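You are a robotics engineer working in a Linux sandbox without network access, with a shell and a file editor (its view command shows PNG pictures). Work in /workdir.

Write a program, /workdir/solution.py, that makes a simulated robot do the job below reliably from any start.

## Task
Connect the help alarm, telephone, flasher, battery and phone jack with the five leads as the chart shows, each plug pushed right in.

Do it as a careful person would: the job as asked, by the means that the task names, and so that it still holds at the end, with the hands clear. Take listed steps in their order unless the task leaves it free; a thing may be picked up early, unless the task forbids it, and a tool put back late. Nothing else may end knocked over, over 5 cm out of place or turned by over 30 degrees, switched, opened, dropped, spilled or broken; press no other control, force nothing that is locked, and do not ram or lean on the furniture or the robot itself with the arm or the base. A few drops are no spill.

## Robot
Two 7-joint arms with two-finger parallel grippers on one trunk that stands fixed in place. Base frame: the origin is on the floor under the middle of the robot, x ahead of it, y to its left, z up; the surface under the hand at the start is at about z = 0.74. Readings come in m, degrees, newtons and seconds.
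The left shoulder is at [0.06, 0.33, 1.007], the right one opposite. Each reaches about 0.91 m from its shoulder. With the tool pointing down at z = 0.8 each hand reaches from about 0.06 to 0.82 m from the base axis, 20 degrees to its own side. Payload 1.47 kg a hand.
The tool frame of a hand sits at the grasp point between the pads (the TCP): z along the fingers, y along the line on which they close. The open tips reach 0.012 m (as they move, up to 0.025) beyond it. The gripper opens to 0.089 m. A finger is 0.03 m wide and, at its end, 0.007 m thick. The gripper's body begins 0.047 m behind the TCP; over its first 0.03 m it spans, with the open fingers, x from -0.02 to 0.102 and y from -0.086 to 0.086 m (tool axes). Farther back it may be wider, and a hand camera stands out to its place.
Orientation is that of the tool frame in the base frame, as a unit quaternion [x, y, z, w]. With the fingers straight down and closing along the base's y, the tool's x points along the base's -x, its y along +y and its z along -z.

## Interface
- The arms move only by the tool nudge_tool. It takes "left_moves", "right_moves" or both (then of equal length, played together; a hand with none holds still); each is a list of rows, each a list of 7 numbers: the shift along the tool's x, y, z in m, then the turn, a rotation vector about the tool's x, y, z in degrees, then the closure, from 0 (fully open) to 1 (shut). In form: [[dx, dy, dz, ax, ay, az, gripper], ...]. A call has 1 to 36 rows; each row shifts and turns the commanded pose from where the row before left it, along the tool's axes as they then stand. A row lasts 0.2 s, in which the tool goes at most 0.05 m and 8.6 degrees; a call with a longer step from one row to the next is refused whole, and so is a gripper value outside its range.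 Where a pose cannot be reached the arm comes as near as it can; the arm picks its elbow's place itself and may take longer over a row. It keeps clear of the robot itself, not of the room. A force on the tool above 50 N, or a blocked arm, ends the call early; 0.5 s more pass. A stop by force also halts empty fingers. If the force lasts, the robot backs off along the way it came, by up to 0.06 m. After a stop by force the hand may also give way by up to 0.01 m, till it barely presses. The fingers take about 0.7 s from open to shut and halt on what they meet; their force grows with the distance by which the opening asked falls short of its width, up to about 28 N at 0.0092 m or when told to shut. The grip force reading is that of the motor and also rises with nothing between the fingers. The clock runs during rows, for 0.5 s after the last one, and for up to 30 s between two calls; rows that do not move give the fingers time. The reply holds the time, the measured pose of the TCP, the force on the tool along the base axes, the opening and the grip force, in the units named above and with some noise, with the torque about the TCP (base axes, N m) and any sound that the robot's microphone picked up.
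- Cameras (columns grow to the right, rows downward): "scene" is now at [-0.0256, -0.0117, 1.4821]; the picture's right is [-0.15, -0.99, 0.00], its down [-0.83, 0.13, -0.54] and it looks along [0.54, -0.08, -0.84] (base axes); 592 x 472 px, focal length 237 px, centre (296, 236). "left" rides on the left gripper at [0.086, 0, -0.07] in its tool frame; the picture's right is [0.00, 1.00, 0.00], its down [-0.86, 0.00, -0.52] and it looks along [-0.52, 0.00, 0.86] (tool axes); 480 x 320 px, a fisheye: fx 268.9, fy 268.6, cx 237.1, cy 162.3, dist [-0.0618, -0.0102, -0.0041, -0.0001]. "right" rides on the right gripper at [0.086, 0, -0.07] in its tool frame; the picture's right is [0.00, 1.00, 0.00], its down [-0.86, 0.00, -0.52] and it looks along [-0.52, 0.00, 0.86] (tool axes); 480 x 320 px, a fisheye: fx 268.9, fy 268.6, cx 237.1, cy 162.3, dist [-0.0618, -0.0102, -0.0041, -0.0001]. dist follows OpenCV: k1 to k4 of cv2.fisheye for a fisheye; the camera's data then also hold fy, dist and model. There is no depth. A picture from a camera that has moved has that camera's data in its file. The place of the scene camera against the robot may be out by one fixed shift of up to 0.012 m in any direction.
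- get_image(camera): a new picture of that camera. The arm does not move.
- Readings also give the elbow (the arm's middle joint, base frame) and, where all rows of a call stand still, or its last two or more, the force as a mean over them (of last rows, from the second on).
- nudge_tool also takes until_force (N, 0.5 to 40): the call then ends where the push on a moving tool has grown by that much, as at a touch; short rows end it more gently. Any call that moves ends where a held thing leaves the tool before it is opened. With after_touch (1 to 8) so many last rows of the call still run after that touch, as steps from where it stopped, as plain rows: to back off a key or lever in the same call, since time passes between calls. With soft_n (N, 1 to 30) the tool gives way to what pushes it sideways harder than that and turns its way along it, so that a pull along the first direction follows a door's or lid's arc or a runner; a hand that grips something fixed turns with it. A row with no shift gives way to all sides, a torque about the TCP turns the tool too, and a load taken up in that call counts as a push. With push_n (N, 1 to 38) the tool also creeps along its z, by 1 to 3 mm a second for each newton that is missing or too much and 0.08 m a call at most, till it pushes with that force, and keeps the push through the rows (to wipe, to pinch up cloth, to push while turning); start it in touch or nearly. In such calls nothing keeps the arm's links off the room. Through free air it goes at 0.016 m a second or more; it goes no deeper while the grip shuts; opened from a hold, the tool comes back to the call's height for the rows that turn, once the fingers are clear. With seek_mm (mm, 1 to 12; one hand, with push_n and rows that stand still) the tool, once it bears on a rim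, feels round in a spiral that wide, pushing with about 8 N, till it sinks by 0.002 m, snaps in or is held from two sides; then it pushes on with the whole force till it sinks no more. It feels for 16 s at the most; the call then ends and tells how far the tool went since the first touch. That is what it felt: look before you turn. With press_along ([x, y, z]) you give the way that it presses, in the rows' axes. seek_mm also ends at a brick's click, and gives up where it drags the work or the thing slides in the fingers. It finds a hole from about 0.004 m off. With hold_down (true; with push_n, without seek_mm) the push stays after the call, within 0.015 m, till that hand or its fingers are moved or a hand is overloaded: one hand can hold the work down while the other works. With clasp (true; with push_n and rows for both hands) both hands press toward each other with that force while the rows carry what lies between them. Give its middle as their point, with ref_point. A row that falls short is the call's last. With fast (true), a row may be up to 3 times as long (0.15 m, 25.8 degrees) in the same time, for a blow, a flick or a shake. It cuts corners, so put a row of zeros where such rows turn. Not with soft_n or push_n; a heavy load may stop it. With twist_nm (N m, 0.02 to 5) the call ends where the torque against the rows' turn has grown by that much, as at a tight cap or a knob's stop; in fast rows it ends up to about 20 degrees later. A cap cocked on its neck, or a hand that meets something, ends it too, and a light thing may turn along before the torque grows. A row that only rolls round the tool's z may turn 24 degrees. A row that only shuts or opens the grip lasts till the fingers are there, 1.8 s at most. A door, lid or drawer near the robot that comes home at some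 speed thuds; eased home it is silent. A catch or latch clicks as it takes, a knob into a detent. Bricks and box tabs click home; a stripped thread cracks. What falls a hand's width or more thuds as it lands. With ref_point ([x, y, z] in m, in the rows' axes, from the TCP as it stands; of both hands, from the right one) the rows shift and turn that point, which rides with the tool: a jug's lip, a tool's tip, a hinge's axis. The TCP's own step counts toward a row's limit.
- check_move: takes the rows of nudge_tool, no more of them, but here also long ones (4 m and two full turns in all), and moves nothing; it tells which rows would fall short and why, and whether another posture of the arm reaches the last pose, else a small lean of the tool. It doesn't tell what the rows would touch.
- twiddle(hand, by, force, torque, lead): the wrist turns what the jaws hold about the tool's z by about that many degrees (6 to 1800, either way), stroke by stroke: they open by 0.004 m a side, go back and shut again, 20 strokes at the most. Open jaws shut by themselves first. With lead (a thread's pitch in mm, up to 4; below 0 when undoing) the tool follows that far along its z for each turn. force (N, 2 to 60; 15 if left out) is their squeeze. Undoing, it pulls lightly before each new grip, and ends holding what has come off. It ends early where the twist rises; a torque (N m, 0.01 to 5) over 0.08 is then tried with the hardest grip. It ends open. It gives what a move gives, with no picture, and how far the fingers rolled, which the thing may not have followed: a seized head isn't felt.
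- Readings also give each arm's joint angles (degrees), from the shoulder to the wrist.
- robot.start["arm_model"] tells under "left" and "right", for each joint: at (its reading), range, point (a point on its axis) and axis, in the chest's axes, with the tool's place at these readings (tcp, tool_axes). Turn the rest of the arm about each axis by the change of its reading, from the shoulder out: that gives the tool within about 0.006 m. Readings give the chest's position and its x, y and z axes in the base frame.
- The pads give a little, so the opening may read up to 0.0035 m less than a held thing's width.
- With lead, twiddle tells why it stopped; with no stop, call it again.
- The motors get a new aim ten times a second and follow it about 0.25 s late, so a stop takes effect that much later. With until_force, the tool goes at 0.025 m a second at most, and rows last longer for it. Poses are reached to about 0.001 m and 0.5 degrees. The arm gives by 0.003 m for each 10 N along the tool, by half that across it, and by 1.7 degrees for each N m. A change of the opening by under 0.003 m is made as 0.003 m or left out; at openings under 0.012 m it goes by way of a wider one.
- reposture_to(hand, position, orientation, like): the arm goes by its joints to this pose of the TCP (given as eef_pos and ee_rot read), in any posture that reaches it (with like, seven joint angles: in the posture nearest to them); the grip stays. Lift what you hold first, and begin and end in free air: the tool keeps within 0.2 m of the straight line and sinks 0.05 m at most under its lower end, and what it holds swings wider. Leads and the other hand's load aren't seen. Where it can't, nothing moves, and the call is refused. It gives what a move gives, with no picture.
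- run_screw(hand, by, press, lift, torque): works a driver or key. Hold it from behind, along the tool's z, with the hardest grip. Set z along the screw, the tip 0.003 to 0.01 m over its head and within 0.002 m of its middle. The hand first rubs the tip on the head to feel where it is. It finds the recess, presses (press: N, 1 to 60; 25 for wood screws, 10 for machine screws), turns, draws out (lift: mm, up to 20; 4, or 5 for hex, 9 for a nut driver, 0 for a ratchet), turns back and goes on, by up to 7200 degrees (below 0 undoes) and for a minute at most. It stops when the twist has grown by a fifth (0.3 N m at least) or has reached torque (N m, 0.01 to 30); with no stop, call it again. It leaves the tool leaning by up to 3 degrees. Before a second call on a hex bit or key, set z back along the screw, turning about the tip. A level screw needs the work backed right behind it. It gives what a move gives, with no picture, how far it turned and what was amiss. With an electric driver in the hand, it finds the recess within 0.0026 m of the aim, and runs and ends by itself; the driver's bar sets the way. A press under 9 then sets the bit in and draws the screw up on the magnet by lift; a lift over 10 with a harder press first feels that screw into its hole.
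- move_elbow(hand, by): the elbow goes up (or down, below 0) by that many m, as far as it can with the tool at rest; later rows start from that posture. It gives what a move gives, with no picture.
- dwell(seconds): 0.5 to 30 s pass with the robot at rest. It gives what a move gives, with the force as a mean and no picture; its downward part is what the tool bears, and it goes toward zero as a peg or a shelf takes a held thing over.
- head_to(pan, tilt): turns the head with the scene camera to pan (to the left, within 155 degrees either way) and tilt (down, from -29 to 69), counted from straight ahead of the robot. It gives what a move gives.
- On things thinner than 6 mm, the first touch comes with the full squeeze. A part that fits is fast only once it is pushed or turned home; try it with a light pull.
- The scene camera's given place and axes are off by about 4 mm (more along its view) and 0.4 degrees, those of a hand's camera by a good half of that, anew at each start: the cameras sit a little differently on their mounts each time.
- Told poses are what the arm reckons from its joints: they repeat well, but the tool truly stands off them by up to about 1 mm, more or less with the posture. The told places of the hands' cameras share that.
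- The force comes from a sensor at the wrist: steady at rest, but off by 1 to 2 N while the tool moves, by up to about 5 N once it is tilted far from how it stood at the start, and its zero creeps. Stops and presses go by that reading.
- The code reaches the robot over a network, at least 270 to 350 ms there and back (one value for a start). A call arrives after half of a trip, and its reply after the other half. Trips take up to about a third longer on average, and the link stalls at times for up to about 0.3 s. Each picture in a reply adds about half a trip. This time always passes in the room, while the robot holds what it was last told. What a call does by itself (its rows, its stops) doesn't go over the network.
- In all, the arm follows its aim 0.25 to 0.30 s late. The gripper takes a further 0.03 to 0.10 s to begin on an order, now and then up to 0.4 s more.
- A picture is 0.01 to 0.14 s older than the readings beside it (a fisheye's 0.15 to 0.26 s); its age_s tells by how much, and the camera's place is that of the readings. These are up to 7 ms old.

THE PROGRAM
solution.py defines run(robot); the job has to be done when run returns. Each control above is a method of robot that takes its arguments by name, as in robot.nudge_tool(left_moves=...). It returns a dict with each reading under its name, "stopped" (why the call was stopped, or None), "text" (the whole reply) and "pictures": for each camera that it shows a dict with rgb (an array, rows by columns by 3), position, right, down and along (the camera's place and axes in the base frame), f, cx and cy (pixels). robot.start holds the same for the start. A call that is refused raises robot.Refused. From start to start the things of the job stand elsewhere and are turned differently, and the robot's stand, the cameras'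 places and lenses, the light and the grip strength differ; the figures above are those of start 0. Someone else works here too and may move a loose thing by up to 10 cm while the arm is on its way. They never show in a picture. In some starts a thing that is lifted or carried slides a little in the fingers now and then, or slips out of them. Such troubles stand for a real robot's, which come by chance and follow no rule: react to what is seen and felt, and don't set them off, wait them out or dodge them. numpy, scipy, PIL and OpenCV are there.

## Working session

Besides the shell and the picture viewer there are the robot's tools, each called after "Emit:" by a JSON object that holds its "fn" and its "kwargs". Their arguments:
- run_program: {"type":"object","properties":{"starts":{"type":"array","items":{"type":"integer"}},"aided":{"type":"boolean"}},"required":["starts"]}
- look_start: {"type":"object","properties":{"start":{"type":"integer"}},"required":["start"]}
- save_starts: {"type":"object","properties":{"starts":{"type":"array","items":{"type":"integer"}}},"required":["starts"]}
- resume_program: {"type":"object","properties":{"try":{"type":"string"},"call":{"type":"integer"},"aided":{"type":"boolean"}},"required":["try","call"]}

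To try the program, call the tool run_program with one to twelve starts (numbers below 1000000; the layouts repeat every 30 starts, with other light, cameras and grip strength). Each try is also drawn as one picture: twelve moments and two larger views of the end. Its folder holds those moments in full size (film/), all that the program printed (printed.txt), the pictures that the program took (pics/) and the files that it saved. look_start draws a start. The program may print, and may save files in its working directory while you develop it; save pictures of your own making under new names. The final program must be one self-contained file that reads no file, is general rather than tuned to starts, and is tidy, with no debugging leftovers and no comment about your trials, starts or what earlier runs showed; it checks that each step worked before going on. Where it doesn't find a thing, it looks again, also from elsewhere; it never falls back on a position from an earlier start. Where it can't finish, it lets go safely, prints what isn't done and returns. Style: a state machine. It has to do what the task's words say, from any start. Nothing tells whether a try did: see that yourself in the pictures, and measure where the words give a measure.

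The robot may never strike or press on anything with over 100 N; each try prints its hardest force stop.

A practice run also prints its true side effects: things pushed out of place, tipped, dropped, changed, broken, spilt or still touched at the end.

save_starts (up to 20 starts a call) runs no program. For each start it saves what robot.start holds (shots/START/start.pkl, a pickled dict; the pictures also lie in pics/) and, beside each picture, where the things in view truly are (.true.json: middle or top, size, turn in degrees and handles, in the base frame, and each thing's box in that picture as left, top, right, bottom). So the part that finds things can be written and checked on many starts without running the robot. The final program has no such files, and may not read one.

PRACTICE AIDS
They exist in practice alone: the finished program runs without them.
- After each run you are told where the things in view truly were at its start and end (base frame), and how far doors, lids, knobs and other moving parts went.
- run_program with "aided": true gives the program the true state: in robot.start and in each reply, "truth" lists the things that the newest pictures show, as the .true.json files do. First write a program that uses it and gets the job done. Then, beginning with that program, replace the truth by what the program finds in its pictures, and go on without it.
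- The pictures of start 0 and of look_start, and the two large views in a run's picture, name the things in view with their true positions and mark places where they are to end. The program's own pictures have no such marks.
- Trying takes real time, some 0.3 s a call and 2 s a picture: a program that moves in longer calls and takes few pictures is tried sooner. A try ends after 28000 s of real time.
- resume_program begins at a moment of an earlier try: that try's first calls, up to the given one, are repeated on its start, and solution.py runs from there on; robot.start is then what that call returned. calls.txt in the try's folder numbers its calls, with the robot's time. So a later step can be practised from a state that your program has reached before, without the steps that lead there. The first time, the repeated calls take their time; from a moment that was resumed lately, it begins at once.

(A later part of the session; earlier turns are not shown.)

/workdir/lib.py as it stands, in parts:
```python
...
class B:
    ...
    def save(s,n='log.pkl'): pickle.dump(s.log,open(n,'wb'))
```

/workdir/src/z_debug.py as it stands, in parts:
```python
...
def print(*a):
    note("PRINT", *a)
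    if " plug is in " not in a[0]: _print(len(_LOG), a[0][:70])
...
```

View /workdir/runs/043_start399/film.png

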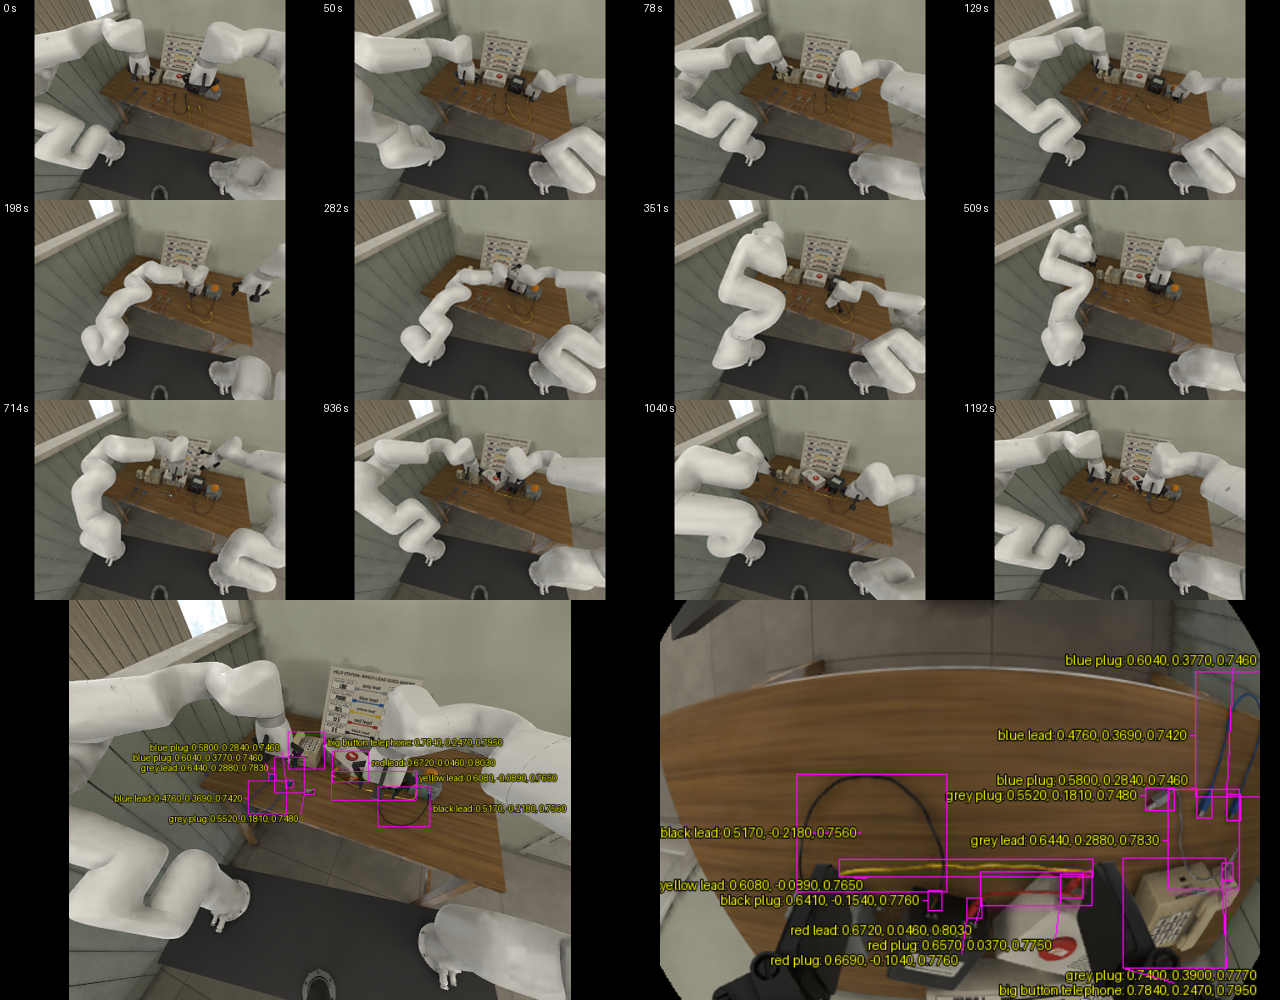

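```bash
cd /workdir && cat src/c_arm.py
```

```text
# --------------------------------------------------------------------------- the arms

Pose = namedtuple("Pose", "position axes")

FULL_OPENING = 0.089
ENTRY = 0.97            # height of the TCP at which an arm may change its posture
OVER = 0.92             # height of the TCP at which a hand passes over everything on the table
MOST_STRAIN = 0.030     # how far a pressing hand may lag behind its aim
LOWEST_WRIST = 0.93
LOWEST_ELBOW = 1.02
ELBOW_IN = 0.125        # an elbow stays this far from the middle
ELBOW_OUT = 0.62        # and this near to it
ELBOW_LEFT = 0.51       # nor does it go further left of the row's middle; there is a wall
HAND_OUT = {1: (0.46, 0.40, 0.33), -1: (0.60, 0.50, 0.40)}      # how far aside of that middle a hand may wait
JOINT_ROOM = np.array([10, 10, 10, 5, 10, 10, 6])       # degrees kept from each joint's limits
ROLL_ROOM = 13          # and from the last joint's where a route begins, as a plug may lie turned otherwise
MOST_SWING = 1.2        # radians that a joint may turn while the elbow swings round a resting hand
SWING_STEP = 0.25       # and in one step of that swing
ELBOW, WRIST = 3, 5     # among the joints
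ELBOW_UP_JOINTS = np.radians([0, -15, 0, 135, 0, 45, 0])

# The middles of the gripper's body, the camera and the wrist in the tool frame; those of two arms stay so far apart.
CORE = np.vstack([lattice([0], [-0.02, 0.02], [-0.07, -0.10]), (0.07, 0, -0.085),
                  lattice([0], [0], span(-0.25, -0.10, 0.015))])
CORES_APART = 0.086
FOREARMS_APART = 0.176


class Setback(Exception):
    """A step did not work out; the job goes on from a fresh look at the table."""


def tool_pose(position, yaw, pitch):
    """Fingers down and tipped forward by the pitch, with the camera behind them looking ahead."""
    axes = Rotation.from_euler("ZY", [yaw, 180 - pitch], degrees=True).as_matrix()
    return Pose(np.array(position, float), axes)


def shifted(pose, shift):
    return Pose(pose.position + shift, pose.axes)


def turned(pose, centre, spin):
    turn = Rotation.from_rotvec(spin, degrees=True).as_matrix()
    return Pose(centre + turn @ (pose.position - centre), turn @ pose.axes)


def at_height(pose, height):
    return shifted(pose, UP * (height - pose.position[2]))


def trace(poses, shift, turn):
    """The poses after the first along straight stretches, at most a shift and a turn apart."""
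    steps = []
    for start, end in zip(poses, poses[1:]):
        way = end.position - start.position
        spin = Rotation.from_matrix(end.axes @ start.axes.T).as_rotvec()
        count = int(np.ceil(max(np.linalg.norm(way) / shift, np.degrees(np.linalg.norm(spin)) / turn, 1e-6)))
        steps += [Pose(start.position + way * part, Rotation.from_rotvec(spin * part).as_matrix() @ start.axes)
                  for part in np.arange(1, count + 1) / count]
    return steps


def hand_core(pose):
    return pose.position + CORE @ pose.axes.T


def keep_apart(first, second, least=CORES_APART):
    return np.linalg.norm(first[:, None] - second, axis=2).min() > least


def arms_pass(first, second):
    """Whether two arms stay clear of each other, given the points that their forearms and hands pass."""
    return keep_apart(first[0], second[0], FOREARMS_APART) and keep_apart(np.vstack(first), np.vstack(second))


class Chain:
    """An arm's kinematics, for many postures at once (rows of joint angles in radians)."""

    def __init__(self, model, chest, side):
        self.zero, self.limits = np.radians(model["at"]), np.radians(model["range"])
        self.points, self.tcp = np.array(model["point"]) + chest, np.array(model["tcp"]) + chest
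        self.axes = np.array(model["axis"]) / np.linalg.norm(model["axis"], axis=1, keepdims=True)
        self.tool, self.side = np.array(model["tool_axes"]).T, side
        self.row = np.array([0.0, -0.11, 0.0])      # until the row is found, the wall is taken to be near

    def forward(self, joints):
        """The tool's position and axes, the Jacobian and the places of the joints."""
        turn, shift = np.tile(np.eye(3), (len(joints), 1, 1)), np.zeros((len(joints), 3))
        points, axes = [], []
        for point, axis, angles in zip(self.points, self.axes, (joints - self.zero).T):
            points.append(turn @ point + shift)
            axes.append(turn @ axis)
            turn = turn @ Rotation.from_rotvec(angles[:, None] * axis).as_matrix()
            shift = points[-1] - turn @ point
        position = turn @ self.tcp + shift
        jacobian = np.stack([np.hstack([np.cross(a, position - p), a]) for a, p in zip(axes, points)], -1)
        return position, turn @ self.tool, jacobian, points

    def solve(self, joints, pose, rounds=2):
        """The nearest postures that reach a pose, as the arm itself would come to them."""
        for _ in range(rounds):
            position, axes, jacobian, _ = self.forward(joints)
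            spin = Rotation.from_matrix(pose.axes @ axes.transpose(0, 2, 1)).as_rotvec()
            error = np.hstack([pose.position - position, spin])[..., None]
            across = jacobian.transpose(0, 2, 1)
            change = (across @ np.linalg.solve(jacobian @ across + 2e-5 * np.eye(6), error))[..., 0]
            joints = joints + change / np.maximum(1, np.abs(change).max(1, keepdims=True) / 0.4)
        return joints

    def postures(self, pose):
        """Postures that reach a pose, in order from the elbow swung one way to the other."""
        reach = pose.position - self.points[0]
        joints = ELBOW_UP_JOINTS[None] - np.arctan2(reach[1], reach[0]) * np.eye(7)[0]
        position, axes, _, _ = self.forward(joints)
        joints[0, 6] -= Rotation.from_matrix(axes[0].T @ pose.axes).as_rotvec()[2]
        for step in trace([Pose(position[0], self.forward(joints)[1][0]), pose], 0.06, 15):
            joints = self.solve(joints, step)
        found, joints, way = [joints[0]], np.repeat(joints, 2, 0), np.outer([1, -1], np.eye(7)[0])
        for _ in range(20):
            free = np.linalg.svd(self.forward(joints)[2])[2][:, -1]
            way = free * np.sign((free * way).sum(1, keepdims=True))
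            joints = self.solve(joints + 0.16 * way, pose)
            found = [joints[0], *found, joints[1]]
        return np.array(found)

    def follow(self, joints, route, slack=0.0):
        """The joint angles passed on a route from each posture, and whether the arm can go that way."""
        passed, able = [], np.ones(len(joints), bool)
        for pose in [route[0]] + trace(route, 0.04, 12):
            joints = self.solve(joints, pose)
            position, _, _, points = self.forward(joints)
            elbow, out = points[ELBOW], self.side * points[ELBOW][:, 1]
            able &= (np.linalg.norm(position - pose.position, axis=1) < 0.001) \
                & (elbow[:, 2] > LOWEST_ELBOW - slack) & (points[WRIST][:, 2] > LOWEST_WRIST) \
                & (ELBOW_IN - slack < out) & (out < ELBOW_OUT + slack) & (local(self.row, elbow)[:, 1] < ELBOW_LEFT)
            passed.append(joints)
        return np.array(passed), able

    def swept(self, joints, route):
        """Points that the middle of the forearm passes on a route from a posture, and those of the hand."""
        position, axes, _, points = self.forward(self.follow(joints[None], route)[0][:, 0])
        return np.vstack(np.linspace(points[ELBOW], points[WRIST], 16)), \
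            np.vstack([hand_core(pose) for pose in map(Pose, position, axes)])

    def room(self, passed):
        """How many degrees each joint keeps from its limits."""
        return np.degrees(np.minimum(passed - self.limits[:, 0], self.limits[:, 1] - passed).min(0))

    def manages(self, joints, route):
        """For each posture, whether the arm gets along a route from it, if need be with less room than is planned."""
        passed, able = self.follow(joints, route, slack=0.03)
        return able & (self.room(passed) > JOINT_ROOM - 3).all(1)

    def ways(self, route):
        """The postures in which a route may begin, those in which it then ends, and how near joints come to limits."""
        passed, able = self.follow(self.postures(route[-1]), route[::-1])
        able[1:-1] &= able[:-2] & able[2:]
        passed[..., 6] -= 2 * np.pi * np.round((passed[..., 6].min(0) + passed[..., 6].max(0)) / (4 * np.pi))
        room = self.room(passed)
        cost = 3 * (ramp(room, 30, 0) ** 2).sum(1) + np.abs(np.linspace(-1, 1, len(able)))
        cost[~able | (room < JOINT_ROOM).any(1) | (self.room(passed[-1:])[:, 6] < ROLL_ROOM)] = np.inf
        if np.isfinite(cost).any():     # with the upper arm near upright, the way there may differ from the way back
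            cost[~self.manages(passed[-1], route)] = np.inf
        return passed[-1], passed[0], cost

    def plan(self, *legs):
        """The best posture in which to begin each leg of a route, with the elbow swung between legs, and the cost."""
        firsts, ends, total = self.ways(legs[0])
        chosen = [firsts]
        for firsts, lasts, cost in map(self.ways, legs[1:]):
            swing = np.abs(firsts[:, None] - ends).max(2)
            sums = total + np.where(swing < MOST_SWING, swing, np.inf)
            chosen, ends, total = [*(one[sums.argmin(1)] for one in chosen), firsts], lasts, cost + sums.min(1)
        return *(one[total.argmin()] for one in chosen), total.min()


class Rig:
    """The robot, with the newest readings that it gave and whether it has heard a plug snap in."""

    def __init__(self, robot):
        self.robot, self.readings, self.snapped = robot, robot.start, False
        self.left, self.right = Arm(self, "left"), Arm(self, "right")
        self.arms = (self.left, self.right)

    def call(self, control, **arguments):
        try:
            reply = getattr(self.robot, control)(**arguments)
        except self.robot.Refused as refusal:
            raise Setback(f"{control} was refused: {refusal}") from refusal
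        if "left_eef_pos" in reply:
            self.readings = reply
        self.snapped |= "snap" in str(reply.get("heard", ""))
        return reply

    def play(self, rows, **options):
        """Run rows for one or both arms, in as many calls as they take, or until one is stopped."""
        length = max(len(own) for own in rows.values())
        rows = {arm: own + [arm.still()] * (length - len(own)) for arm, own in rows.items()}
        for first in range(0, length, 36):
            reply = self.call("nudge_tool", **options,
                              **{f"{arm.name}_moves": own[first:first + 36] for arm, own in rows.items()})
            if reply["stopped"]:
                break
        return reply

    def in_turn(self):
        """The arms in the order in which they can go back to their own sides."""
        return sorted(self.arms, key=lambda arm: arm.side * arm.pose.position[1])

    def other(self, arm):
        return self.right if arm is self.left else self.left


class Arm:
    """One arm with its gripper and camera."""

    def __init__(self, rig, name):
        self.rig, self.name, self.side = rig, name, 1 if name == "left" else -1
        self.chain = Chain(rig.readings["arm_model"][name], np.array(rig.readings["chest position"]), self.side)
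        self.closure, self.strain = 0.0, np.zeros(3)
        self.mount, self.mount_score = CAMERA_PLACE, 0.0

    def reading(self, key):
        return np.array(self.rig.readings[f"{self.name}_{key}"], float)

    @property
    def pose(self):
        return Pose(self.reading("eef_pos"), Rotation.from_quat(self.reading("ee_rot")).as_matrix())

    @property
    def joints(self):
        return np.radians(self.reading("joint angles"))

    @property
    def opening(self):
        return float(self.reading("width"))

    @property
    def force(self):
        return self.reading("mean force" if f"{self.name}_mean force" in self.rig.readings else "contact_force")

    @property
    def torque(self):
        return self.reading("wrist_torque")

    def still(self):
        return [0.0] * 6 + [self.closure]

    def rows(self, waypoints, step=0.04):
        poses = [self.pose] + trace([self.pose, *waypoints], step, 8)
        return [[*map(float, a.axes.T @ (b.position - a.position)),
                 *map(float, Rotation.from_matrix(a.axes.T @ b.axes).as_rotvec(degrees=True)), self.closure]
                for a, b in zip(poses, poses[1:])]

    def move(self, *waypoints, step=0.04, **options):
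        """Go through the waypoints and come to rest, or stop early on the way."""
        return self.rig.play({self: self.rows(waypoints, step) + [self.still()] * 2}, **options)

    def go(self, *waypoints, step=0.04, **options):
        """Like move, but the last waypoint has to be reached."""
        reply = self.move(*waypoints, step=step, **options)
        self.confirm(waypoints[-1], reply)

    def confirm(self, pose, reply):
        askew = Rotation.from_matrix(self.pose.axes.T @ pose.axes).magnitude()
        if reply["stopped"] or np.linalg.norm(self.pose.position - pose.position) > 0.006 or askew > 0.05:
            raise Setback(f"the {self.name} hand did not get where it was sent ({reply['stopped']})")

    def nudge(self, shift, step=0.04, **options):
        return self.move(shifted(self.pose, shift), step=step, **options)

    def press(self, shift, step=0.004):
        """Shift the hand's aim against something; says whether the arm has strength to spare."""
        before = self.pose.position
        stopped = self.nudge(shift, step=step)["stopped"]
        self.strain = np.zeros(3) if stopped else self.strain + shift - (self.pose.position - before)
        return not stopped and np.linalg.norm(self.strain) < MOST_STRAIN

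    def relax(self):
        if self.strain.any():
            self.nudge(-self.strain, step=0.008)
            self.strain = np.zeros(3)

    def give(self, force):
        """Roughly how far the hand yields to a force; it does so most by a swing about the shoulder."""
        out = (self.pose.position - self.chain.points[0]) * (1, 1, 0)
        soft = 0.57 * out / np.linalg.norm(out) + 0.82 * UP
        return 0.00025 * force + 0.0008 * soft * (soft @ force)

    def aim_fingers(self, opening):
        """Ask for an opening; the fingers go there during the next move."""
        self.closure = float(np.clip(1 - opening / FULL_OPENING, 0, 1))

    def set_fingers(self, opening):
        self.aim_fingers(opening)
        self.rig.play({self: [self.still()] * 3})

    def can_follow(self, route):
        """Whether the arm can go along a route from its present posture."""
        return self.chain.manages(self.joints[None], [self.pose, *route])[0]

    def rise(self, **options):
        """Go up clear of the table, and towards the shoulder if the arm is stretched; says if nothing stopped it."""
        if self.pose.position[2] > ENTRY - 0.015:
            return True
        reach = (self.pose.position - self.chain.points[0]) * (1, 1, 0)
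        back = reach * min(0, 0.62 / np.linalg.norm(reach) - 1)
        return not self.move(at_height(self.pose, max(self.pose.position[2], OVER - 0.03)),
                             at_height(shifted(self.pose, back), ENTRY), **options)["stopped"]

    def reposture(self, pose, joints):
        reply = self.rig.call("reposture_to", hand=self.name, position=pose.position.tolist(),
                              orientation=Rotation.from_matrix(pose.axes).as_quat().tolist(),
                              like=np.degrees(joints).tolist())
        self.confirm(pose, reply)

    def enter(self, pose, joints):
        """Rise, then take up a pose in a planned posture."""
        self.rise()
        self.reposture(pose, joints)

    def swing_elbow(self, joints):
        """Go over to another posture in the smallest steps that the arm takes, so that the hand stays where it is."""
        pose, ignored = self.pose, 0
        for _ in range(10):
            before, way = self.joints, joints - self.joints
            if np.abs(way).max() < max(0.06, ignored * SWING_STEP):
                break
            self.reposture(pose, before + way * min(1, (ignored + 1) * SWING_STEP / np.abs(way).max()))
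            ignored = ignored + 1 if np.abs(self.joints - before).max() < 0.02 else 0

    def retire(self):
        """Go back in front of the arm's own shoulder, if there is a way."""
        pose = tool_pose((0.38, self.side * 0.27, ENTRY + 0.06), 0, 0)
        with suppress(Setback):
            self.enter(pose, self.chain.plan([pose])[0])

    def look(self, calibrate=False):
        picture = self.rig.call("get_image", camera=self.name)["pictures"][self.name]
        if calibrate and self.opening > FULL_OPENING - 0.001:
            mount, score = camera_mount(picture)
            if score > self.mount_score:
                self.mount, self.mount_score = mount, score
        return View(picture, self.pose.position, self.mount, self.opening)
```

```bash
cd /workdir && sed -n 304,346p runs/043_start399/calls.txt | tr '\n' ';'; python3 - <<'E'
from PIL import Image,ImageDraw
import glob
d='runs/043_start399/pics/'
fs=sorted(glob.glob(d+'*.png'),key=lambda f:int(f.split('/')[-1].split('_')[0]))
fs=[f for f in fs if 338<=int(f.split('/')[-1].split('_')[0])<=400]
print([f.split('/')[-1] for f in fs])
im=Image.new('RGB',(1920,1281))
sel=[fs[0],fs[1]]+fs[4:11]
for i,f in enumerate(sel[:9]):
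    a=Image.open(f).rotate(180).resize((640,427),Image.LANCZOS); ImageDraw.Draw(a).text((5,5),f.split('/')[-1],fill=(255,255,0))
    im.paste(a,((i%3)*640,(i//3)*427))
im.save('tmp.png')
E
```

```text
304 746.9 s nudge_tool;305 750.5 s nudge_tool;306 750.9 s get_image;307 756.6 s nudge_tool;308 759.1 s nudge_tool;309 760.8 s nudge_tool;310 764.2 s nudge_tool;311 764.6 s get_image;312 767.0 s nudge_tool;313 767.3 s get_image;314 769.5 s nudge_tool;315 771.4 s nudge_tool;316 774.6 s nudge_tool;317 778.3 s nudge_tool;318 781.0 s nudge_tool;319 783.3 s nudge_tool;320 786.4 s nudge_tool;321 790.3 s nudge_tool;322 792.6 s nudge_tool;323 795.0 s nudge_tool;324 797.5 s nudge_tool;325 799.0 s nudge_tool;326 801.5 s nudge_tool;327 803.3 s nudge_tool;328 804.8 s nudge_tool;329 807.2 s nudge_tool;330 810.1 s nudge_tool;331 811.5 s nudge_tool;332 813.7 s nudge_tool;333 815.9 s nudge_tool;334 817.4 s nudge_tool;335 819.3 s nudge_tool;336 821.4 s nudge_tool;337 822.8 s nudge_tool;338 824.9 s nudge_tool;339 826.9 s nudge_tool;340 834.5 s reposture_to;341 836.9 s reposture_to;342 839.4 s reposture_to;343 843.9 s reposture_to;344 845.6 s nudge_tool;345 846.0 s get_image;346 846.5 s get_image;['341_left.png', '342_right.png', '344_left.png', '345_right.png', '350_left.png', '356_left.png', '358_left.png', '393_right.png', '394_left.png', '396_right.png', '397_left.png']
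```

View /workdir/tmp.png

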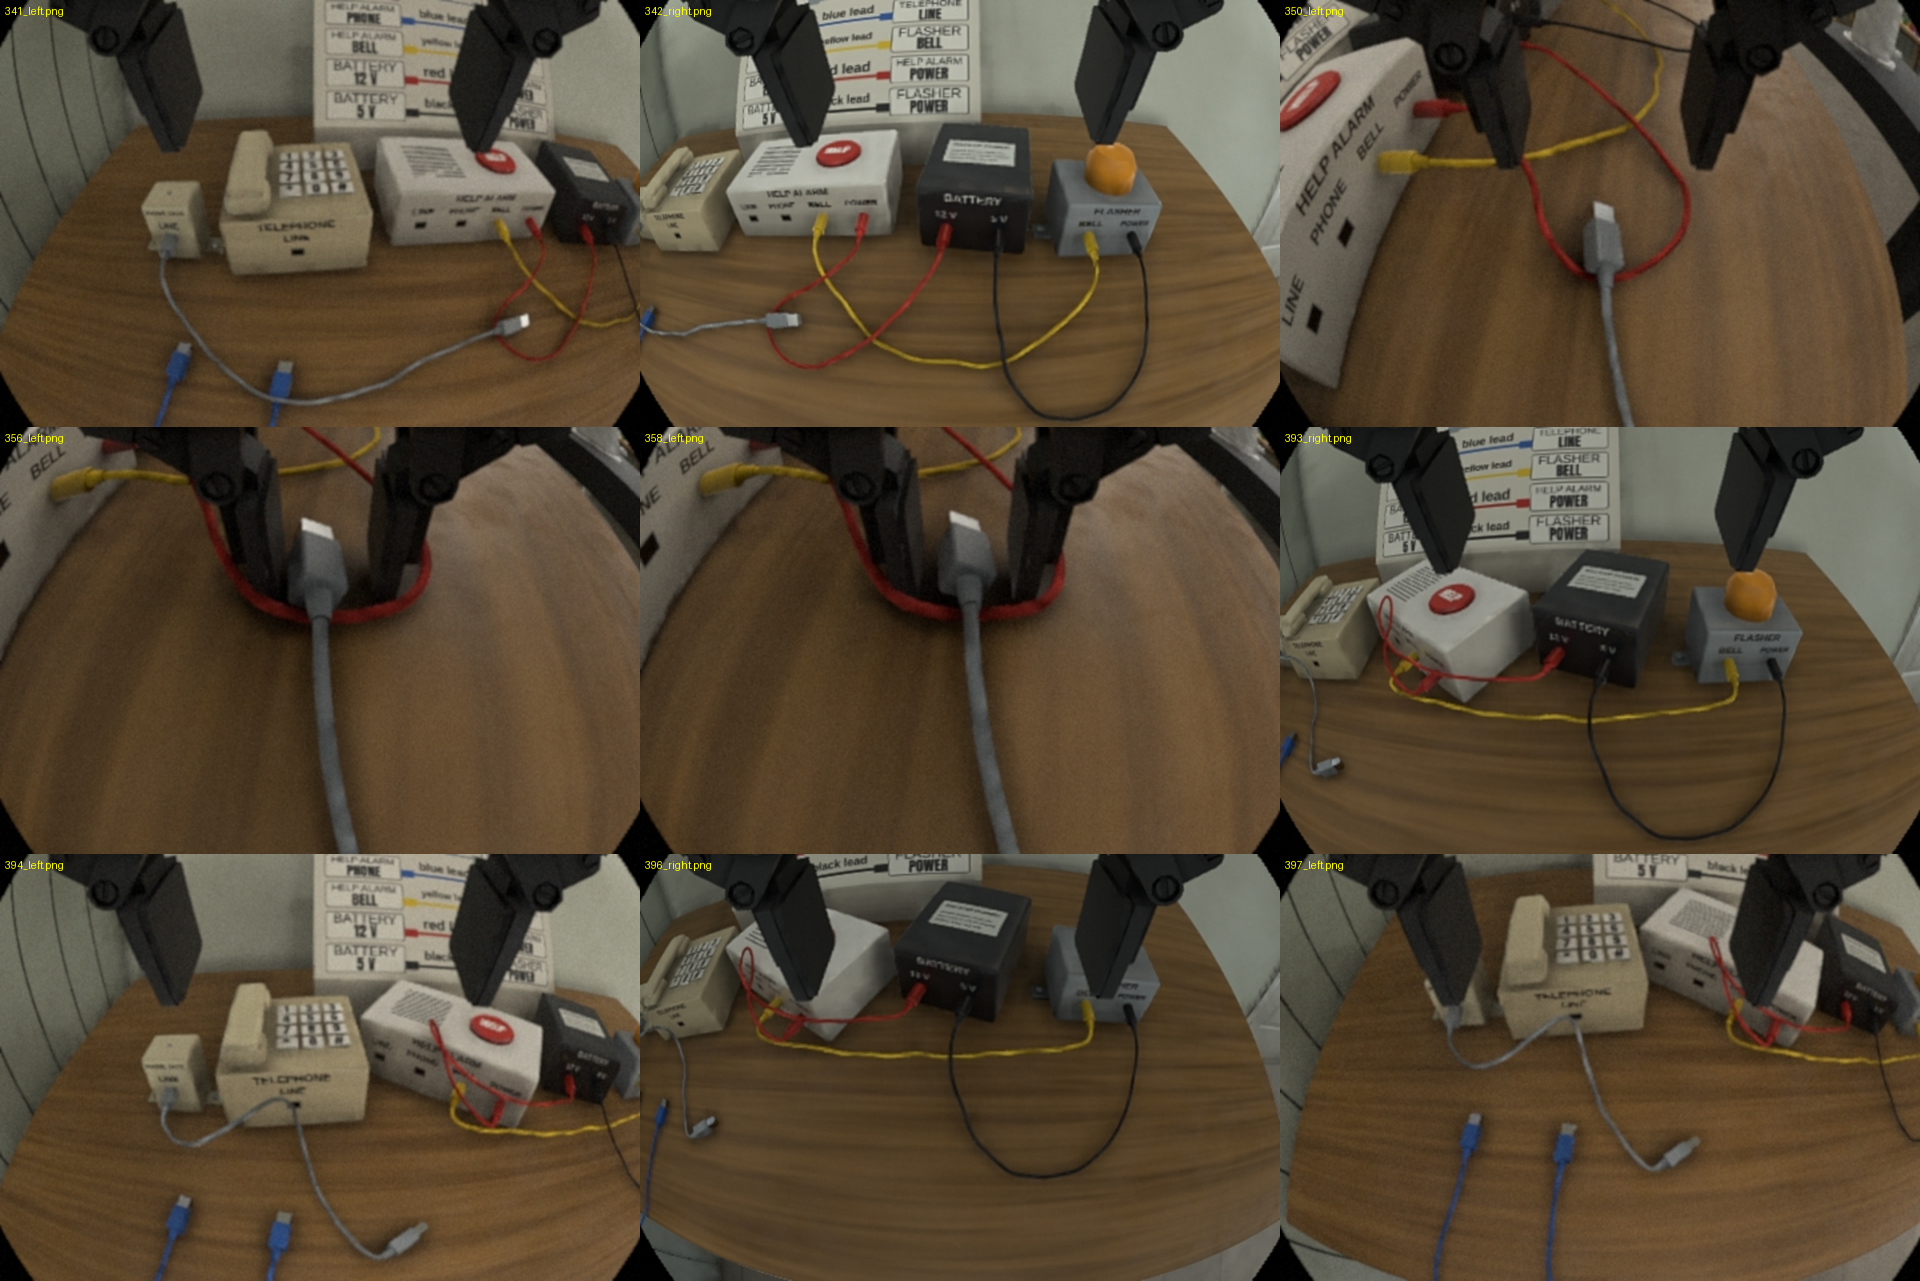

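```bash
cd /workdir && head -c 29000 src/e_job.py
```

```text
# --------------------------------------------------------------------------- the job

PLAIN_FACE = 2.9        # scores from which a face, a plug, its outline and a socket's hole count as found
PLAIN_PLUG = 0.62
PLAIN_OUTLINE = 0.72
PLAIN_HOLE = 0.45
EMPTY = 0.0012          # opening under which the fingers hold nothing
GUARD = 4.0             # N at which a move near the things is stopped
HOLD_FORCE = 23.0       # N with which a device is held down
TRIES = 20              # setbacks and detours after which a plug is given up

# Where the hands look from: forward and to the side of the row's middle, and the height.
VIEWPOINTS = [(-0.17, 0.19, 0.26), (-0.22, 0.29, 0.26), (-0.12, 0.13, 0.24), (-0.27, 0.16, 0.28)]
# How the nose is tried after it has met the socket's rim so many times: further left, higher, and
# tilted up, for a plug whose cord kept its heel off the table when it was taken.
SEARCH = [(0, 0, 0), (0, 0, 8), (0, 0.0015, 0), (0, -0.0015, 0), (0, 0, 15), (0.0015, 0, 0), (-0.0015, 0, 0)]
# How wide a flat plug is to the fingers when it is tipped by so many degrees.
ON_EDGE = (0.0162, 0.0185, 0.0195, 0.0205), (8, 22, 37, 40)


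class State(Enum):
    SURVEY = auto()     # find the devices and the loose plugs, and check the seated ones
    CHOOSE = auto()     # the next plug, its hand and its way
    HOVER = auto()      # look at the plug from close by
    DETOUR = auto()     # it is hemmed in; plan to draw it out first
    LAND = auto()       # bring the open fingers down round it
    PICK = auto()
    ROLL = auto()       # a flat plug stands on edge; take it with the hand tipped
    CARRY = auto()
    REPINCH = auto()    # a seated plug's cord is pinched too and does not let the hand draw back
    LAY = auto()        # put the plug down at a better place
    ALIGN = auto()      # sight the socket through the fingers
    HOLD = auto()       # the other hand holds the device down
    PUSH = auto()       # one short step into the socket
    BACK_OFF = auto()   # the nose has missed the hole
    REGRIP = auto()     # the plug is stuck part of the way in
    SEAT = auto()       # it has snapped in; push it against its stop
    RELEASE = auto()
    RECOVER = auto()    # after a setback: put down what is held and clear the hands
    FINISH = auto()


@dataclass
class Task:
    """One plug's move: into the socket at one end of its lead, or first to a resting place."""
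    colour: str
    end: tuple
    plug: np.ndarray
    seat: np.ndarray
    rest: np.ndarray
    hold: np.ndarray                # the pose that the grip refers to; on a bent cord it is not the plug's
    grip: Grip
    arm: Arm
    joints: np.ndarray              # the posture in which the arm sets out
    swings: list                    # the poses on the way at which it goes over to other postures, with these
    cost: float
    landing: Grip = None            # how the fingers come down
    held: bool = False
    raised: float = 0.0             # how much higher than planned the hand took the plug
    mouth: Pose = None              # the hand's pose with the nose at the socket's mouth
    zero: np.ndarray = None         # the force reading before the nose touches
    touch: float = np.inf           # how deep the nose was when it was first felt
    peak: float = 0.0               # the hardest push before the snap
    misses: int = 0
    regrips: int = 0
    helped: bool = False

    @property
    def kind(self):
        return kind_of(self.colour)

    @property
    def device(self):
        return DEVICES[self.end[0]]

    @property
    def loose(self):
        return Loose(self.colour, self.end, self.plug, self.seat)


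class Job:
    def __init__(self, robot):
        self.rig = Rig(robot)
        self.row = np.array([0.63, 0.0, 0.0])       # the middle of the devices' fronts; straight ahead at first
        self.faces, self.plugs, self.views = {}, {}, []
        self.unsure = set()                         # the devices whose socket a close look has missed
        self.seen_at = defaultdict(list)            # for each lead, where its plugs have plainly been seen lying
        self.missed_at = defaultdict(list)          # and where a closer look showed none
        self.pushed = set()                         # the sockets into which a plug has been pushed
        self.home = set()                           # those in which it is still seen
        self.doubtful = set()                       # those in which it was not heard to snap in
        self.tipped = {}                            # the angles by which their plugs are taken to stand on edge
        self.tries = Counter()                      # for each socket, and for each hand and grip used for it
        self.failures = Counter()                   # for each socket, since its plug was last put down
        self.fillers = self.rig.arms                # the arms that may fill the socket in question
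        self.begun = None                           # the socket for whose sake the last move was made
        self.task = self.helper = None

    def run(self):
        state = State.SURVEY
        while state is not None:
            try:
                state = getattr(self, state.name.lower())()
            except Setback as setback:
                print(f"{state.name}: {setback}")
                self.count_try()
                hopeless = state is State.RECOVER or self.tries[None] >= TRIES / 3
                state = None if state is State.FINISH else State.FINISH if hopeless else State.RECOVER
        self.report()

    def count_try(self):
        task = self.task
        used = {task.arm, task.grip, task.landing} if task else ()
        self.tries.update([task and task.end] + [(task.end, means) for means in used])
        self.failures[task and task.end] += 1

    def open_ends(self, colour):
        return [end for end in CHART[colour] if end not in self.home]

    def ends_to_do(self, colour):
        return [end for end in self.open_ends(colour) if self.tries[end] < TRIES]

    def taken(self, name):
        return [label for device, label in self.home if device == name]

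    def hanging(self, colour):
        """The other leads whose cords hang from sockets."""
        return [other for other in CHART if other != colour and len(self.open_ends(other)) < 2]

    def seat_at(self, end):
        face = self.faces[end[0]]
        return np.array([*spot(face, -BODY / 2, socket_of(end).side)[:2], face[2]])

    # ---- SURVEY

    def survey(self):
        self.task, self.views, lost = None, [], list(DEVICES)
        for effort, viewpoint in enumerate(VIEWPOINTS):
            fronts, overhead = self.look_round(*viewpoint)
            self.views += fronts + overhead
            for name in DEVICES:
                if name in lost and self.locate_device(name, fronts):
                    lost.remove(name)
                for view in fronts if name not in lost else []:
                    view.hide(device_box(name, self.faces[name]))
            if not lost:
                self.row = self.rig.left.chain.row = self.rig.right.chain.row = row_of(self.faces)
                self.locate_plugs(PLAIN_PLUG - 0.04 * effort ** 2)
                seen = [len(self.plugs[c]) == len(self.open_ends(c)) for c in CHART if self.ends_to_do(c)]
                if all(seen) or (any(seen) and effort):
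                    break
        if lost:
            raise Setback(f"the {lost[0]} was not found")
        self.tries[None] = 0
        return State.CHOOSE

    def look_round(self, forward, side, height):
        """Both hands look at the devices' fronts and then straight down at the table."""
        poses = {}
        for arm in self.rig.in_turn():
            own = [tool_pose(spot(self.row, forward, arm.side * side, height), self.row[2], pitch) for pitch in (20, 0)]
            arm.rise()
            arm.aim_fingers(FULL_OPENING)
            if not (arm.can_follow(own) and np.linalg.norm(arm.pose.position - own[0].position) < 0.05):
                joints, cost = arm.chain.plan(own)
                if np.isinf(cost):
                    continue
                arm.enter(own[0], joints)
            poses[arm] = own
        views = [], []
        for turn in range(2 if poses else 0):
            self.rig.play({arm: arm.rows([own[turn]]) + [arm.still()] * 3 for arm, own in poses.items()})
            views[turn].extend(arm.look(calibrate=not self.home and turn == 0) for arm in poses)
        return views

    def locate_device(self, name, views):
        """Fit a device where it last stood, or else search for it; says whether its place is known."""
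        def best(finds):
            return max(finds, key=lambda find: find[1], default=(None, 0))

        taken, known = self.taken(name), name in self.faces
        fixed = known and DEVICES[name].friction == FIXED
        face, score = best(rated_face(view, name, self.faces[name], taken) for view in views if known)
        note("face", name, face, score)
        if score < PLAIN_FACE and fixed and taken:
            return True
        if score < PLAIN_FACE or name in self.unsure:
            found = best(find_face(view, name, taken) for view in views)
            note("face", name, *found)
            if found[1] >= max(PLAIN_FACE, score):
                face, score = found
            elif score < 0.85 * PLAIN_FACE:
                return fixed
        self.unsure.discard(name)
        self.faces[name] = face
        return True

    def mask(self, view):
        """A view with the devices and the plugs in them left out."""
        view = copy(view)
        view.seen = view.seen.copy()
        for name, face in self.faces.items():
            view.hide(device_box(name, face, 0.002))
        for end in self.home:
            view.hide(box(self.seat_at(end), [-BOOT, BODY / 2], [-0.009, 0.009], [0.028, 0.044]))
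        return view

    def locate_plugs(self, least_score):
        self.home = {end for end in self.pushed if filled(self.views, self.faces[end[0]], socket_of(end)) > 0.3}
        note("gone" if self.home != self.pushed else "face", self.pushed - self.home)
        views, finds = list(map(self.mask, self.views)), []
        for colour in filter(self.open_ends, CHART):
            own = [find for view in views for find in spot_plugs(view, colour, self.hanging(colour))]
            own += [(pose, 0.65 * occupied(views, pose) ** 2) for pose in self.seen_at[colour][::-1]]
            finds += [(pose, self.belief(colour, pose, score), colour) for pose, score in own]
            self.seen_at[colour] += [pose for pose, score in apart(own) if score > 0.8]
        finds = [find for find in apart(finds) if find[1] >= least_score]
        note("plugs", finds)
        for colour, ends in CHART.items():
            seats = [self.seat_at(end) for end in ends if end in self.home]
            poses = seats + [pose for pose, _, own in finds if own == colour]
            in_reach = [pose for pose in poses if np.linalg.norm(pose[:2] - poses[0][:2]) < CORD + BOOT]
            self.plugs[colour] = in_reach[len(seats):2]

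    def belief(self, colour, pose, score):
        """A find's score in the light of earlier looks at the same place."""
        seen, missed = (sum(alike(pose, other) for other in poses[colour]) for poses in (self.seen_at, self.missed_at))
        return score + 0.6 * score * (1 - score) * bool(seen) - 0.2 * missed

    # ---- CHOOSE, DETOUR

    def choose(self):
        lying = self.in_order()
        for loose in lying:
            self.task = self.plan_clearing(loose, [other for other in lying if other is not loose]) \
                or self.plan_plugging(loose)
            if self.task:
                self.begun = loose.end
                return State.HOVER
            print(f"CHOOSE: no way is seen for the {loose.colour} plug")
        self.task = next(filter(None, (self.plan_shifting(loose, self.firm_holds(loose)) for loose in lying)), None)
        if self.task:
            return State.HOVER
        to_do = [end for colour in CHART for end in self.ends_to_do(colour)]
        self.tries.update(2 * to_do)
        self.missed_at.clear()
        return State.SURVEY if to_do else State.FINISH

    def detour(self):
        loose, holds = self.task.loose, self.light_holds(self.task.loose)
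        task = self.plan_relay(loose, holds, self.resting_places(loose)) or self.plan_shifting(loose, holds)
        if not task:
            raise Setback(f"the {loose.colour} plug cannot be drawn out")
        self.task = task
        return State.HOVER

    def plan_plugging(self, loose):
        """A move that takes a plug to its socket, or else to a place from which that can be done."""
        firm = self.firm_holds(loose)
        on_the_spot = lattice(*loose.plug[:2], loose.seat[2] + np.array([-40, -28, -16]))
        on_the_spot = on_the_spot[np.abs(self.spring_back(loose, on_the_spot)) < 20]
        for arms in self.arms_for(loose.end):
            self.fillers = arms
            task = self.plan_move(loose, None, firm) or self.plan_relay(loose, firm, on_the_spot) \
                or self.plan_relay(loose, firm + self.light_holds(loose), self.resting_places(loose))
            if task:
                return task
        return None

    def plan_shifting(self, loose, holds):
        """Any move that lays a plug elsewhere, where a way may then be found for it."""
        rests, holds = self.resting_places(loose)[self.tries[loose.end]::7], self.usable(holds)
        return next(filter(None, (self.plan_move(loose, rest, holds) for rest in rests)), None)

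    def plan_clearing(self, loose, others):
        """A move that first takes away a plug which this one, once seated, would shut in."""
        mate, self.fillers = self.mate_of(loose), self.rig.arms
        for other in others:
            if shadow(loose.seat, other.plug) > 0.5 and self.tries[other.end] < 2:
                moved = [other._replace(plug=rest) for rest in self.resting_places(other)]
                rests = [one.plug for one, harm in zip(moved, hindrance(loose, mate, moved, self.row)) if harm < 0.9]
                note("clearing", loose.end, other.end, len(moved), len(rests))
                return self.plan_relay(other, self.firm_holds(other), rests)
        return None

    def loose_plugs(self, colour):
        """A lead's left plug belongs in its left socket, so that the cord gets no loop."""
        def leftness(pose):
            return local(self.row, pose)[1]

        plugs = sorted(self.plugs[colour], key=leftness)
        first = leftness(plugs[0]) if len(plugs) == 1 else -1.0
        ends = sorted(self.open_ends(colour), key=lambda end: abs(leftness(self.seat_at(end)) - first))
        return [Loose(colour, end, plug, self.seat_at(end)) for plug, end in zip(plugs, ends)]

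    def mate_of(self, loose):
        """The pose of the plug at the other end of a lead."""
        far = far_end(loose.colour, loose.end)
        return next((other.plug for other in self.loose_plugs(loose.colour) if other.end == far), self.seat_at(far))

    def side_of(self, loose):
        """1 for the plug that belongs at the left end of its lead, -1 for the other."""
        return np.sign(local(self.seat_at(far_end(loose.colour, loose.end)), loose.seat)[1])

    def spring_back(self, loose, rests):
        """Roughly how far its bent cord turns a plug away from its mate when it is let go at each resting place."""
        offset, side = rests - self.mate_of(loose), self.side_of(loose)
        splay = 310 * (np.linalg.norm(offset[..., :2], axis=-1) - 0.115)
        return side * np.maximum(0, splay - 0.6 * side * wrap(offset[..., 2]))

    def in_order(self):
        """The loose plugs, first the one that hinders the others least; troublesome ones wait."""
        lying = [loose for colour in CHART for loose in self.loose_plugs(colour) if self.tries[loose.end] < TRIES]
        far_seats = [self.seat_at(far_end(loose.colour, loose.end)) for loose in lying]
        costs = [harm + 0.1 * np.linalg.norm(loose.plug[:2] - loose.seat[:2]) + 3 * (self.tries[loose.end] // 6)
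                 + len(self.open_ends(loose.colour)) - len(self.plugs[loose.colour]) - (loose.end == self.begun)
                 for loose, harm in zip(lying, hindrances(lying, far_seats, self.row))]
        note("order", [(lying[k].colour, lying[k].end[0][:3], costs[k]) for k in np.argsort(costs)])
        return [lying[k] for k in np.argsort(costs)]

    def firm_holds(self, loose):
        return [(loose.plug, grip) for grip in sorted(FIRM_GRIPS, key=lambda grip: self.tries[loose.end, grip] // 3)]

    def light_holds(self, loose):
        """The holds on a plug's boot and cord, from the nearest of the views that show most of them."""
        views = sorted(self.views, key=lambda view: np.linalg.norm(view.position - spot(loose.plug)))
        return max((light_holds(view, loose.colour, loose.plug) for view in views), key=len)

    def usable(self, holds):
        """The holds that a hand can get at; those on the cord count only if there is no other."""
        holds = [hold for hold in holds if self.is_clear(*hold)
                 and any(np.isfinite(arm.chain.plan([grasp_pose(*hold)])[1]) for arm in self.rig.arms)]
        return [hold for hold in holds if hold[1] not in CORD_GRIPS] or holds

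    def ways_to_hold(self, helper, end):
        """The routes, each with its first posture, by which a hand can hold down the device of a socket."""
        for route in press_routes(self.faces[end[0]], DEVICES[end[0]], socket_of(end), helper.side):
            joints, cost = helper.chain.plan(route)
            if np.isfinite(cost):
                yield route, joints

    def arms_for(self, end):
        """The arms that may fill a socket: first the one that leaves the other a way to hold the device."""
        helped = [arm for arm in self.rig.arms if any(self.ways_to_hold(self.rig.other(arm), end))]
        return [helped, self.rig.arms] if len(helped) == 1 and self.tries[end] < 8 else [self.rig.arms]

    def is_clear(self, hold, grip):
        """Whether the hand comes down clear of the devices and of the plugs that stick out of them."""
        fingers = spot(hold, BODY / 2 - SET_BACK + grip.along - FINGER_HALF)
        return clear_of_devices([grasp_pose(hold, grip)], self.faces, margin=0.003) and all(
            (np.abs(local(self.seat_at(end), fingers) + (0.012, 0)) > (0.042, 0.034)).any() for end in self.home)

    def goal_pose(self, end, rest, grip, gap=STAND_OFF):
        return socket_pose(self.faces[end[0]], socket_of(end), grip, gap) if rest is None else grasp_pose(rest, grip)

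    def whole_route(self, loose, rest, hold, grip):
        """The hand's way down to a plug, on to its goal and up again, if it keeps off the devices."""
        if not self.is_clear(hold, grip):
            return None
        start = grasp_pose(hold, grip)
        way = carry_route(start, self.goal_pose(loose.end, rest, grip), self.faces, nose_reach(loose.colour, grip))
        end = self.goal_pose(loose.end, rest, grip, -0.01)
        tipping = edge_grasp(hold, grip, self.tipped[loose.end]) if rest is None and loose.end in self.tipped else ()
        return way and [start, *tipping, *way, end, at_height(end, OVER - 0.03)]

    def plan_move(self, loose, rest, holds):
        """The easiest way to take a plug to its socket or to a resting place, if there is one."""
        arms = self.fillers if rest is None else self.rig.arms
        for count, hold in product((1, 3), holds):
            route = (count == 1 or hold[1] in FIRM_GRIPS) and self.whole_route(loose, rest, *hold)
            if route:
                side = local(self.row, (route[0].position + route[-1].position) / 2)[1]
                legs, tasks = in_legs([at_height(route[0], ENTRY), *route], count), []
                for arm in arms:
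                    joints, *later, cost = arm.chain.plan(*legs)
                    swings = [(leg[0], posture) for leg, posture in zip(legs[1:], later)]
                    cost += self.tries[loose.end, arm] // 3 - 4 * arm.side * side
                    if np.isfinite(cost):
                        tasks.append(Task(*loose, rest, *hold, arm, joints, swings, cost))
                if tasks:
                    return min(tasks, key=lambda task: task.cost)
        return None

    def resting_places(self, loose):
        """Places within a lead's reach: first bare ones near the plug and its socket, not across its mate."""
        moves = lattice(span(-0.18, -0.06, 0.015), span(-0.22, 0.22, 0.02), [-28, -14, 0, 28])
        rests, mate = around(loose.seat, moves), self.mate_of(loose)
        bare = bareness(self.views, rests)
        across = self.side_of(loose) * (local(self.row, rests)[:, 1] - local(self.row, mate)[1]) < 0.03
        cost = np.linalg.norm(rests[:, :2] - loose.plug[:2], axis=1) + 1.3 * np.hypot(moves[:, 0], moves[:, 1]) \
            + 0.002 * (np.abs(moves[:, 2]) + np.abs(self.spring_back(loose, rests))) \
            + 8 * np.maximum(0.99 - bare, 0) + 0.3 * across
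        usable = (bare > 0.85) & (np.abs(local(self.row, rests)) < (0.21, 0.42)).all(1) \
            & (np.linalg.norm(rests[:, :2] - mate[:2], axis=1) < 0.27)
        return rests[usable][np.argsort(cost[usable])]

    def plan_relay(self, loose, holds, rests):
        """A move to a bare place from which the plug can be taken to its socket in one go."""
        def leads_on(plug, grips):
            return self.plan_move(loose, None, [(plug, grip) for grip in grips])

        holds = self.usable(holds)
        rests = rests[self.tries[loose.end]:] if holds else []
        for springiness, rest in product((1, 0.5, 0), [*rests[:30], *rests[30::5]]):
            turn = springiness * self.spring_back(loose, rest)
            if leads_on(rest + (0, 0, turn), FIRM_GRIPS[:1] if springiness == 1 else FIRM_GRIPS) \
                    and all(leads_on(rest + (0, 0, turn + error), FIRM_GRIPS) for error in (-8, 8)):
                task = self.plan_move(loose, rest, holds)
                if task:
                    return task
        return None

    # ---- HOVER, LAND, PICK, ROLL, CARRY, REPINCH, LAY

    def make_room(self, arm, points):
        """Take the other hand aside if it is near any of the points."""
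        other = self.rig.other(arm)
        needed = max(other.side * local(self.row, point)[1] for point in points) + 0.25
        if other.side * local(self.row, other.pose.position)[1] < needed - 0.01:
            for side, forward in lattice(np.minimum(needed, HAND_OUT[other.side]), [-0.17, -0.12, -0.22, -0.05]):
                pose = tool_pose(spot(self.row, forward, other.side * side, 0.28), self.row[2], 0)
                joints, cost = other.chain.plan([pose])
                if np.isfinite(cost):
                    other.enter(pose, joints)
                    return

    def hover(self):
        task, arm = self.task, self.task.arm
        grasp = grasp_pose(task.hold, task.grip)
        self.make_room(arm, [grasp.position, self.goal_pose(task.end, task.rest, task.grip).position])
        arm.enter(at_height(grasp, ENTRY), task.joints)
        arm.aim_fingers(LOOK_OPENING)
        arm.go(at_height(grasp, OVER - 0.02))
        for _ in range(3):
            arm.go(shifted(grasp_pose(task.hold, task.grip), LOOK_RISE * UP), until_force=GUARD)
            view = self.mask(arm.look())
            change = self.find_again(view) - task.plug
            task.plug, task.hold = task.plug + change, task.hold + change
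            note("hover", change)
            if np.linalg.norm(change[:2]) < 0.008 and abs(wrap(change[2])) < 10:
                break
        self.views.append(view)
        view.hide(box(task.plug, [BODY / 2, 0.030], [-0.008, 0.008], [0.001, 0.012]))
        if task.grip in FIRM_GRIPS:
            hemmed_in = self.failures[task.end] % 4 >= 2 or not self.choose_landing(view)
            return State.DETOUR if hemmed_in else State.LAND
        self.choose_light_hold(view)
        return State.LAND

    def find_again(self, view):
        """The plug's pose in a close view, if it still lies where it was seen."""
        task, hanging = self.task, self.hanging(self.task.colour)
        for pose, score in spot_plugs(view, task.colour, hanging):
            if score >= PLAIN_PLUG - 0.1 and alike(pose, task.plug):
                return pose
        uncovered = view.without(hanging)
        pose = fit_outline(uncovered, task.colour, task.plug)
        shares = [colour_share(one, task.colour, pose) for one in (view, uncovered)]
        note("hover share", *shares)
        if shares[0] < 0.1 or max(shares) < 0.4 or on_table(view, pose) < 0.3:
            raise self.missing("where it was seen")
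        return pose

    def missing(self, where):
        """The setback of not finding a plug in its place, which is trusted less from now on."""
        self.missed_at[self.task.colour].append(self.task.plug)
        return Setback(f"the {self.task.colour} plug is not {where}")

    def choose_landing(self, view):
        """Settle on the barest place for the fingers to come down; says whether there is one."""
        task = self.task
        caught = clutter(view, task.colour, task.hold, NOTCH)
        mess = {grip: clutter(view, task.colour, task.hold, grip) + caught * (grip.along < -0.02)
                for grip in landings(task.grip)}
        note("landings", [int(area) for area in mess.values()])
        for grip in sorted(mess, key=lambda grip: mess[grip] + max(500 * grip.along, -1200 * grip.along)
                           + 8 * self.tries[task.end, grip]):
            if mess[grip] < 20 + 1.5 * self.tries[task.end] ** 2 and self.is_clear(task.hold, grip) \
                    and task.arm.can_follow([grasp_pose(task.hold, grip)]):
                task.landing = grip
                return True
        return False

    def choose_light_hold(self, view):
        """Settle on the part of the plug or its cord that is least hemmed in."""
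        task = self.task
        holds = sorted(light_holds(view, task.colour, task.plug), key=lambda hold: clutter(view, task.colour, *hold)
                       + 500 * abs(hold[1].along) + 40 * self.tries[task.end, hold[1]])
        note("holds", [(hold[1].along, int(clutter(view, task.colour, *hold))) for hold in holds])
        for hold, grip in holds:
            route = self.whole_route(task.loose, task.rest, hold, grip)
            if route and task.arm.can_follow(route):
                task.hold, task.grip, task.landing = hold, grip, grip
                return
        raise Setback(f"the {task.colour} plug is out of reach")

    def land(self):
        task, arm = self.task, self.task.arm
        down = grasp_pose(task.hold, task.landing)
        arm.aim_fingers(task.landing.opening)
        arm.go(shifted(down, LOOK_RISE * UP), shifted(down, 0.015 * UP), step=0.005, until_force=GUARD + 1)
        arm.move(down, step=0.0025, until_force=GUARD)
        raised = arm.pose.position[2] - down.position[2]
        note("land", tuple(task.landing), raised)
        if task.grip in CORD_GRIPS and 0.002 < raised < CORD_WIDTH:     # the cord may lie across another
            arm.go(shifted(down, CORD_WIDTH * UP))
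        elif raised > 0.002:
            raise Setback(f"something lies beside the {task.colour} plug")
        if task.landing.opening < task.grip.opening:
            arm.set_fingers(task.grip.opening)
        if task.landing != task.grip:
            way = [grasp_pose(task.hold, grip) for grip in (task.landing._replace(along=0.0), task.grip)]
            arm.go(*(shifted(pose, (raised + 0.0003) * UP) for pose in way), step=0.004, until_force=GUARD + 1)
        return State.PICK

    def pick(self):
        task, arm = self.task, self.task.arm
        centred = task.grip in FIRM_GRIPS and self.centre_fingers()
        task.raised = arm.pose.position[2] - grasp_pose(task.hold, task.grip).position[2]
        arm.set_fingers(0)
        note("grip", arm.opening, task.raised)
        if arm.opening < EMPTY and task.grip not in CORD_GRIPS:
            raise self.missing("in the fingers")
        if task.kind.keyed and task.rest is None and ON_EDGE[0][0] < arm.opening < ON_EDGE[0][-1]:
            return State.ROLL
        self.check_grip()
        task.held = True
        if task.rest is None and not centred:
            raise Setback(f"the {task.colour} plug does not lie right in the fingers")
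        return State.CARRY

    def centre_fingers(self):
        """Follow the plug with the open fingers; says whether its body is seen to lie right between them."""
        task, arm = self.task, self.task.arm
        for most in (0.040, 0.008, 0.0):
            view = arm.look()
            views = view, view.without(self.hanging(task.colour))
            fits = [(*sight_plug(view, task.colour, task.hold), view) for view in views]
            plug, score, view = max(fits, key=lambda fit: fit[1])
            forward, left = local(task.hold, plug)
         
```

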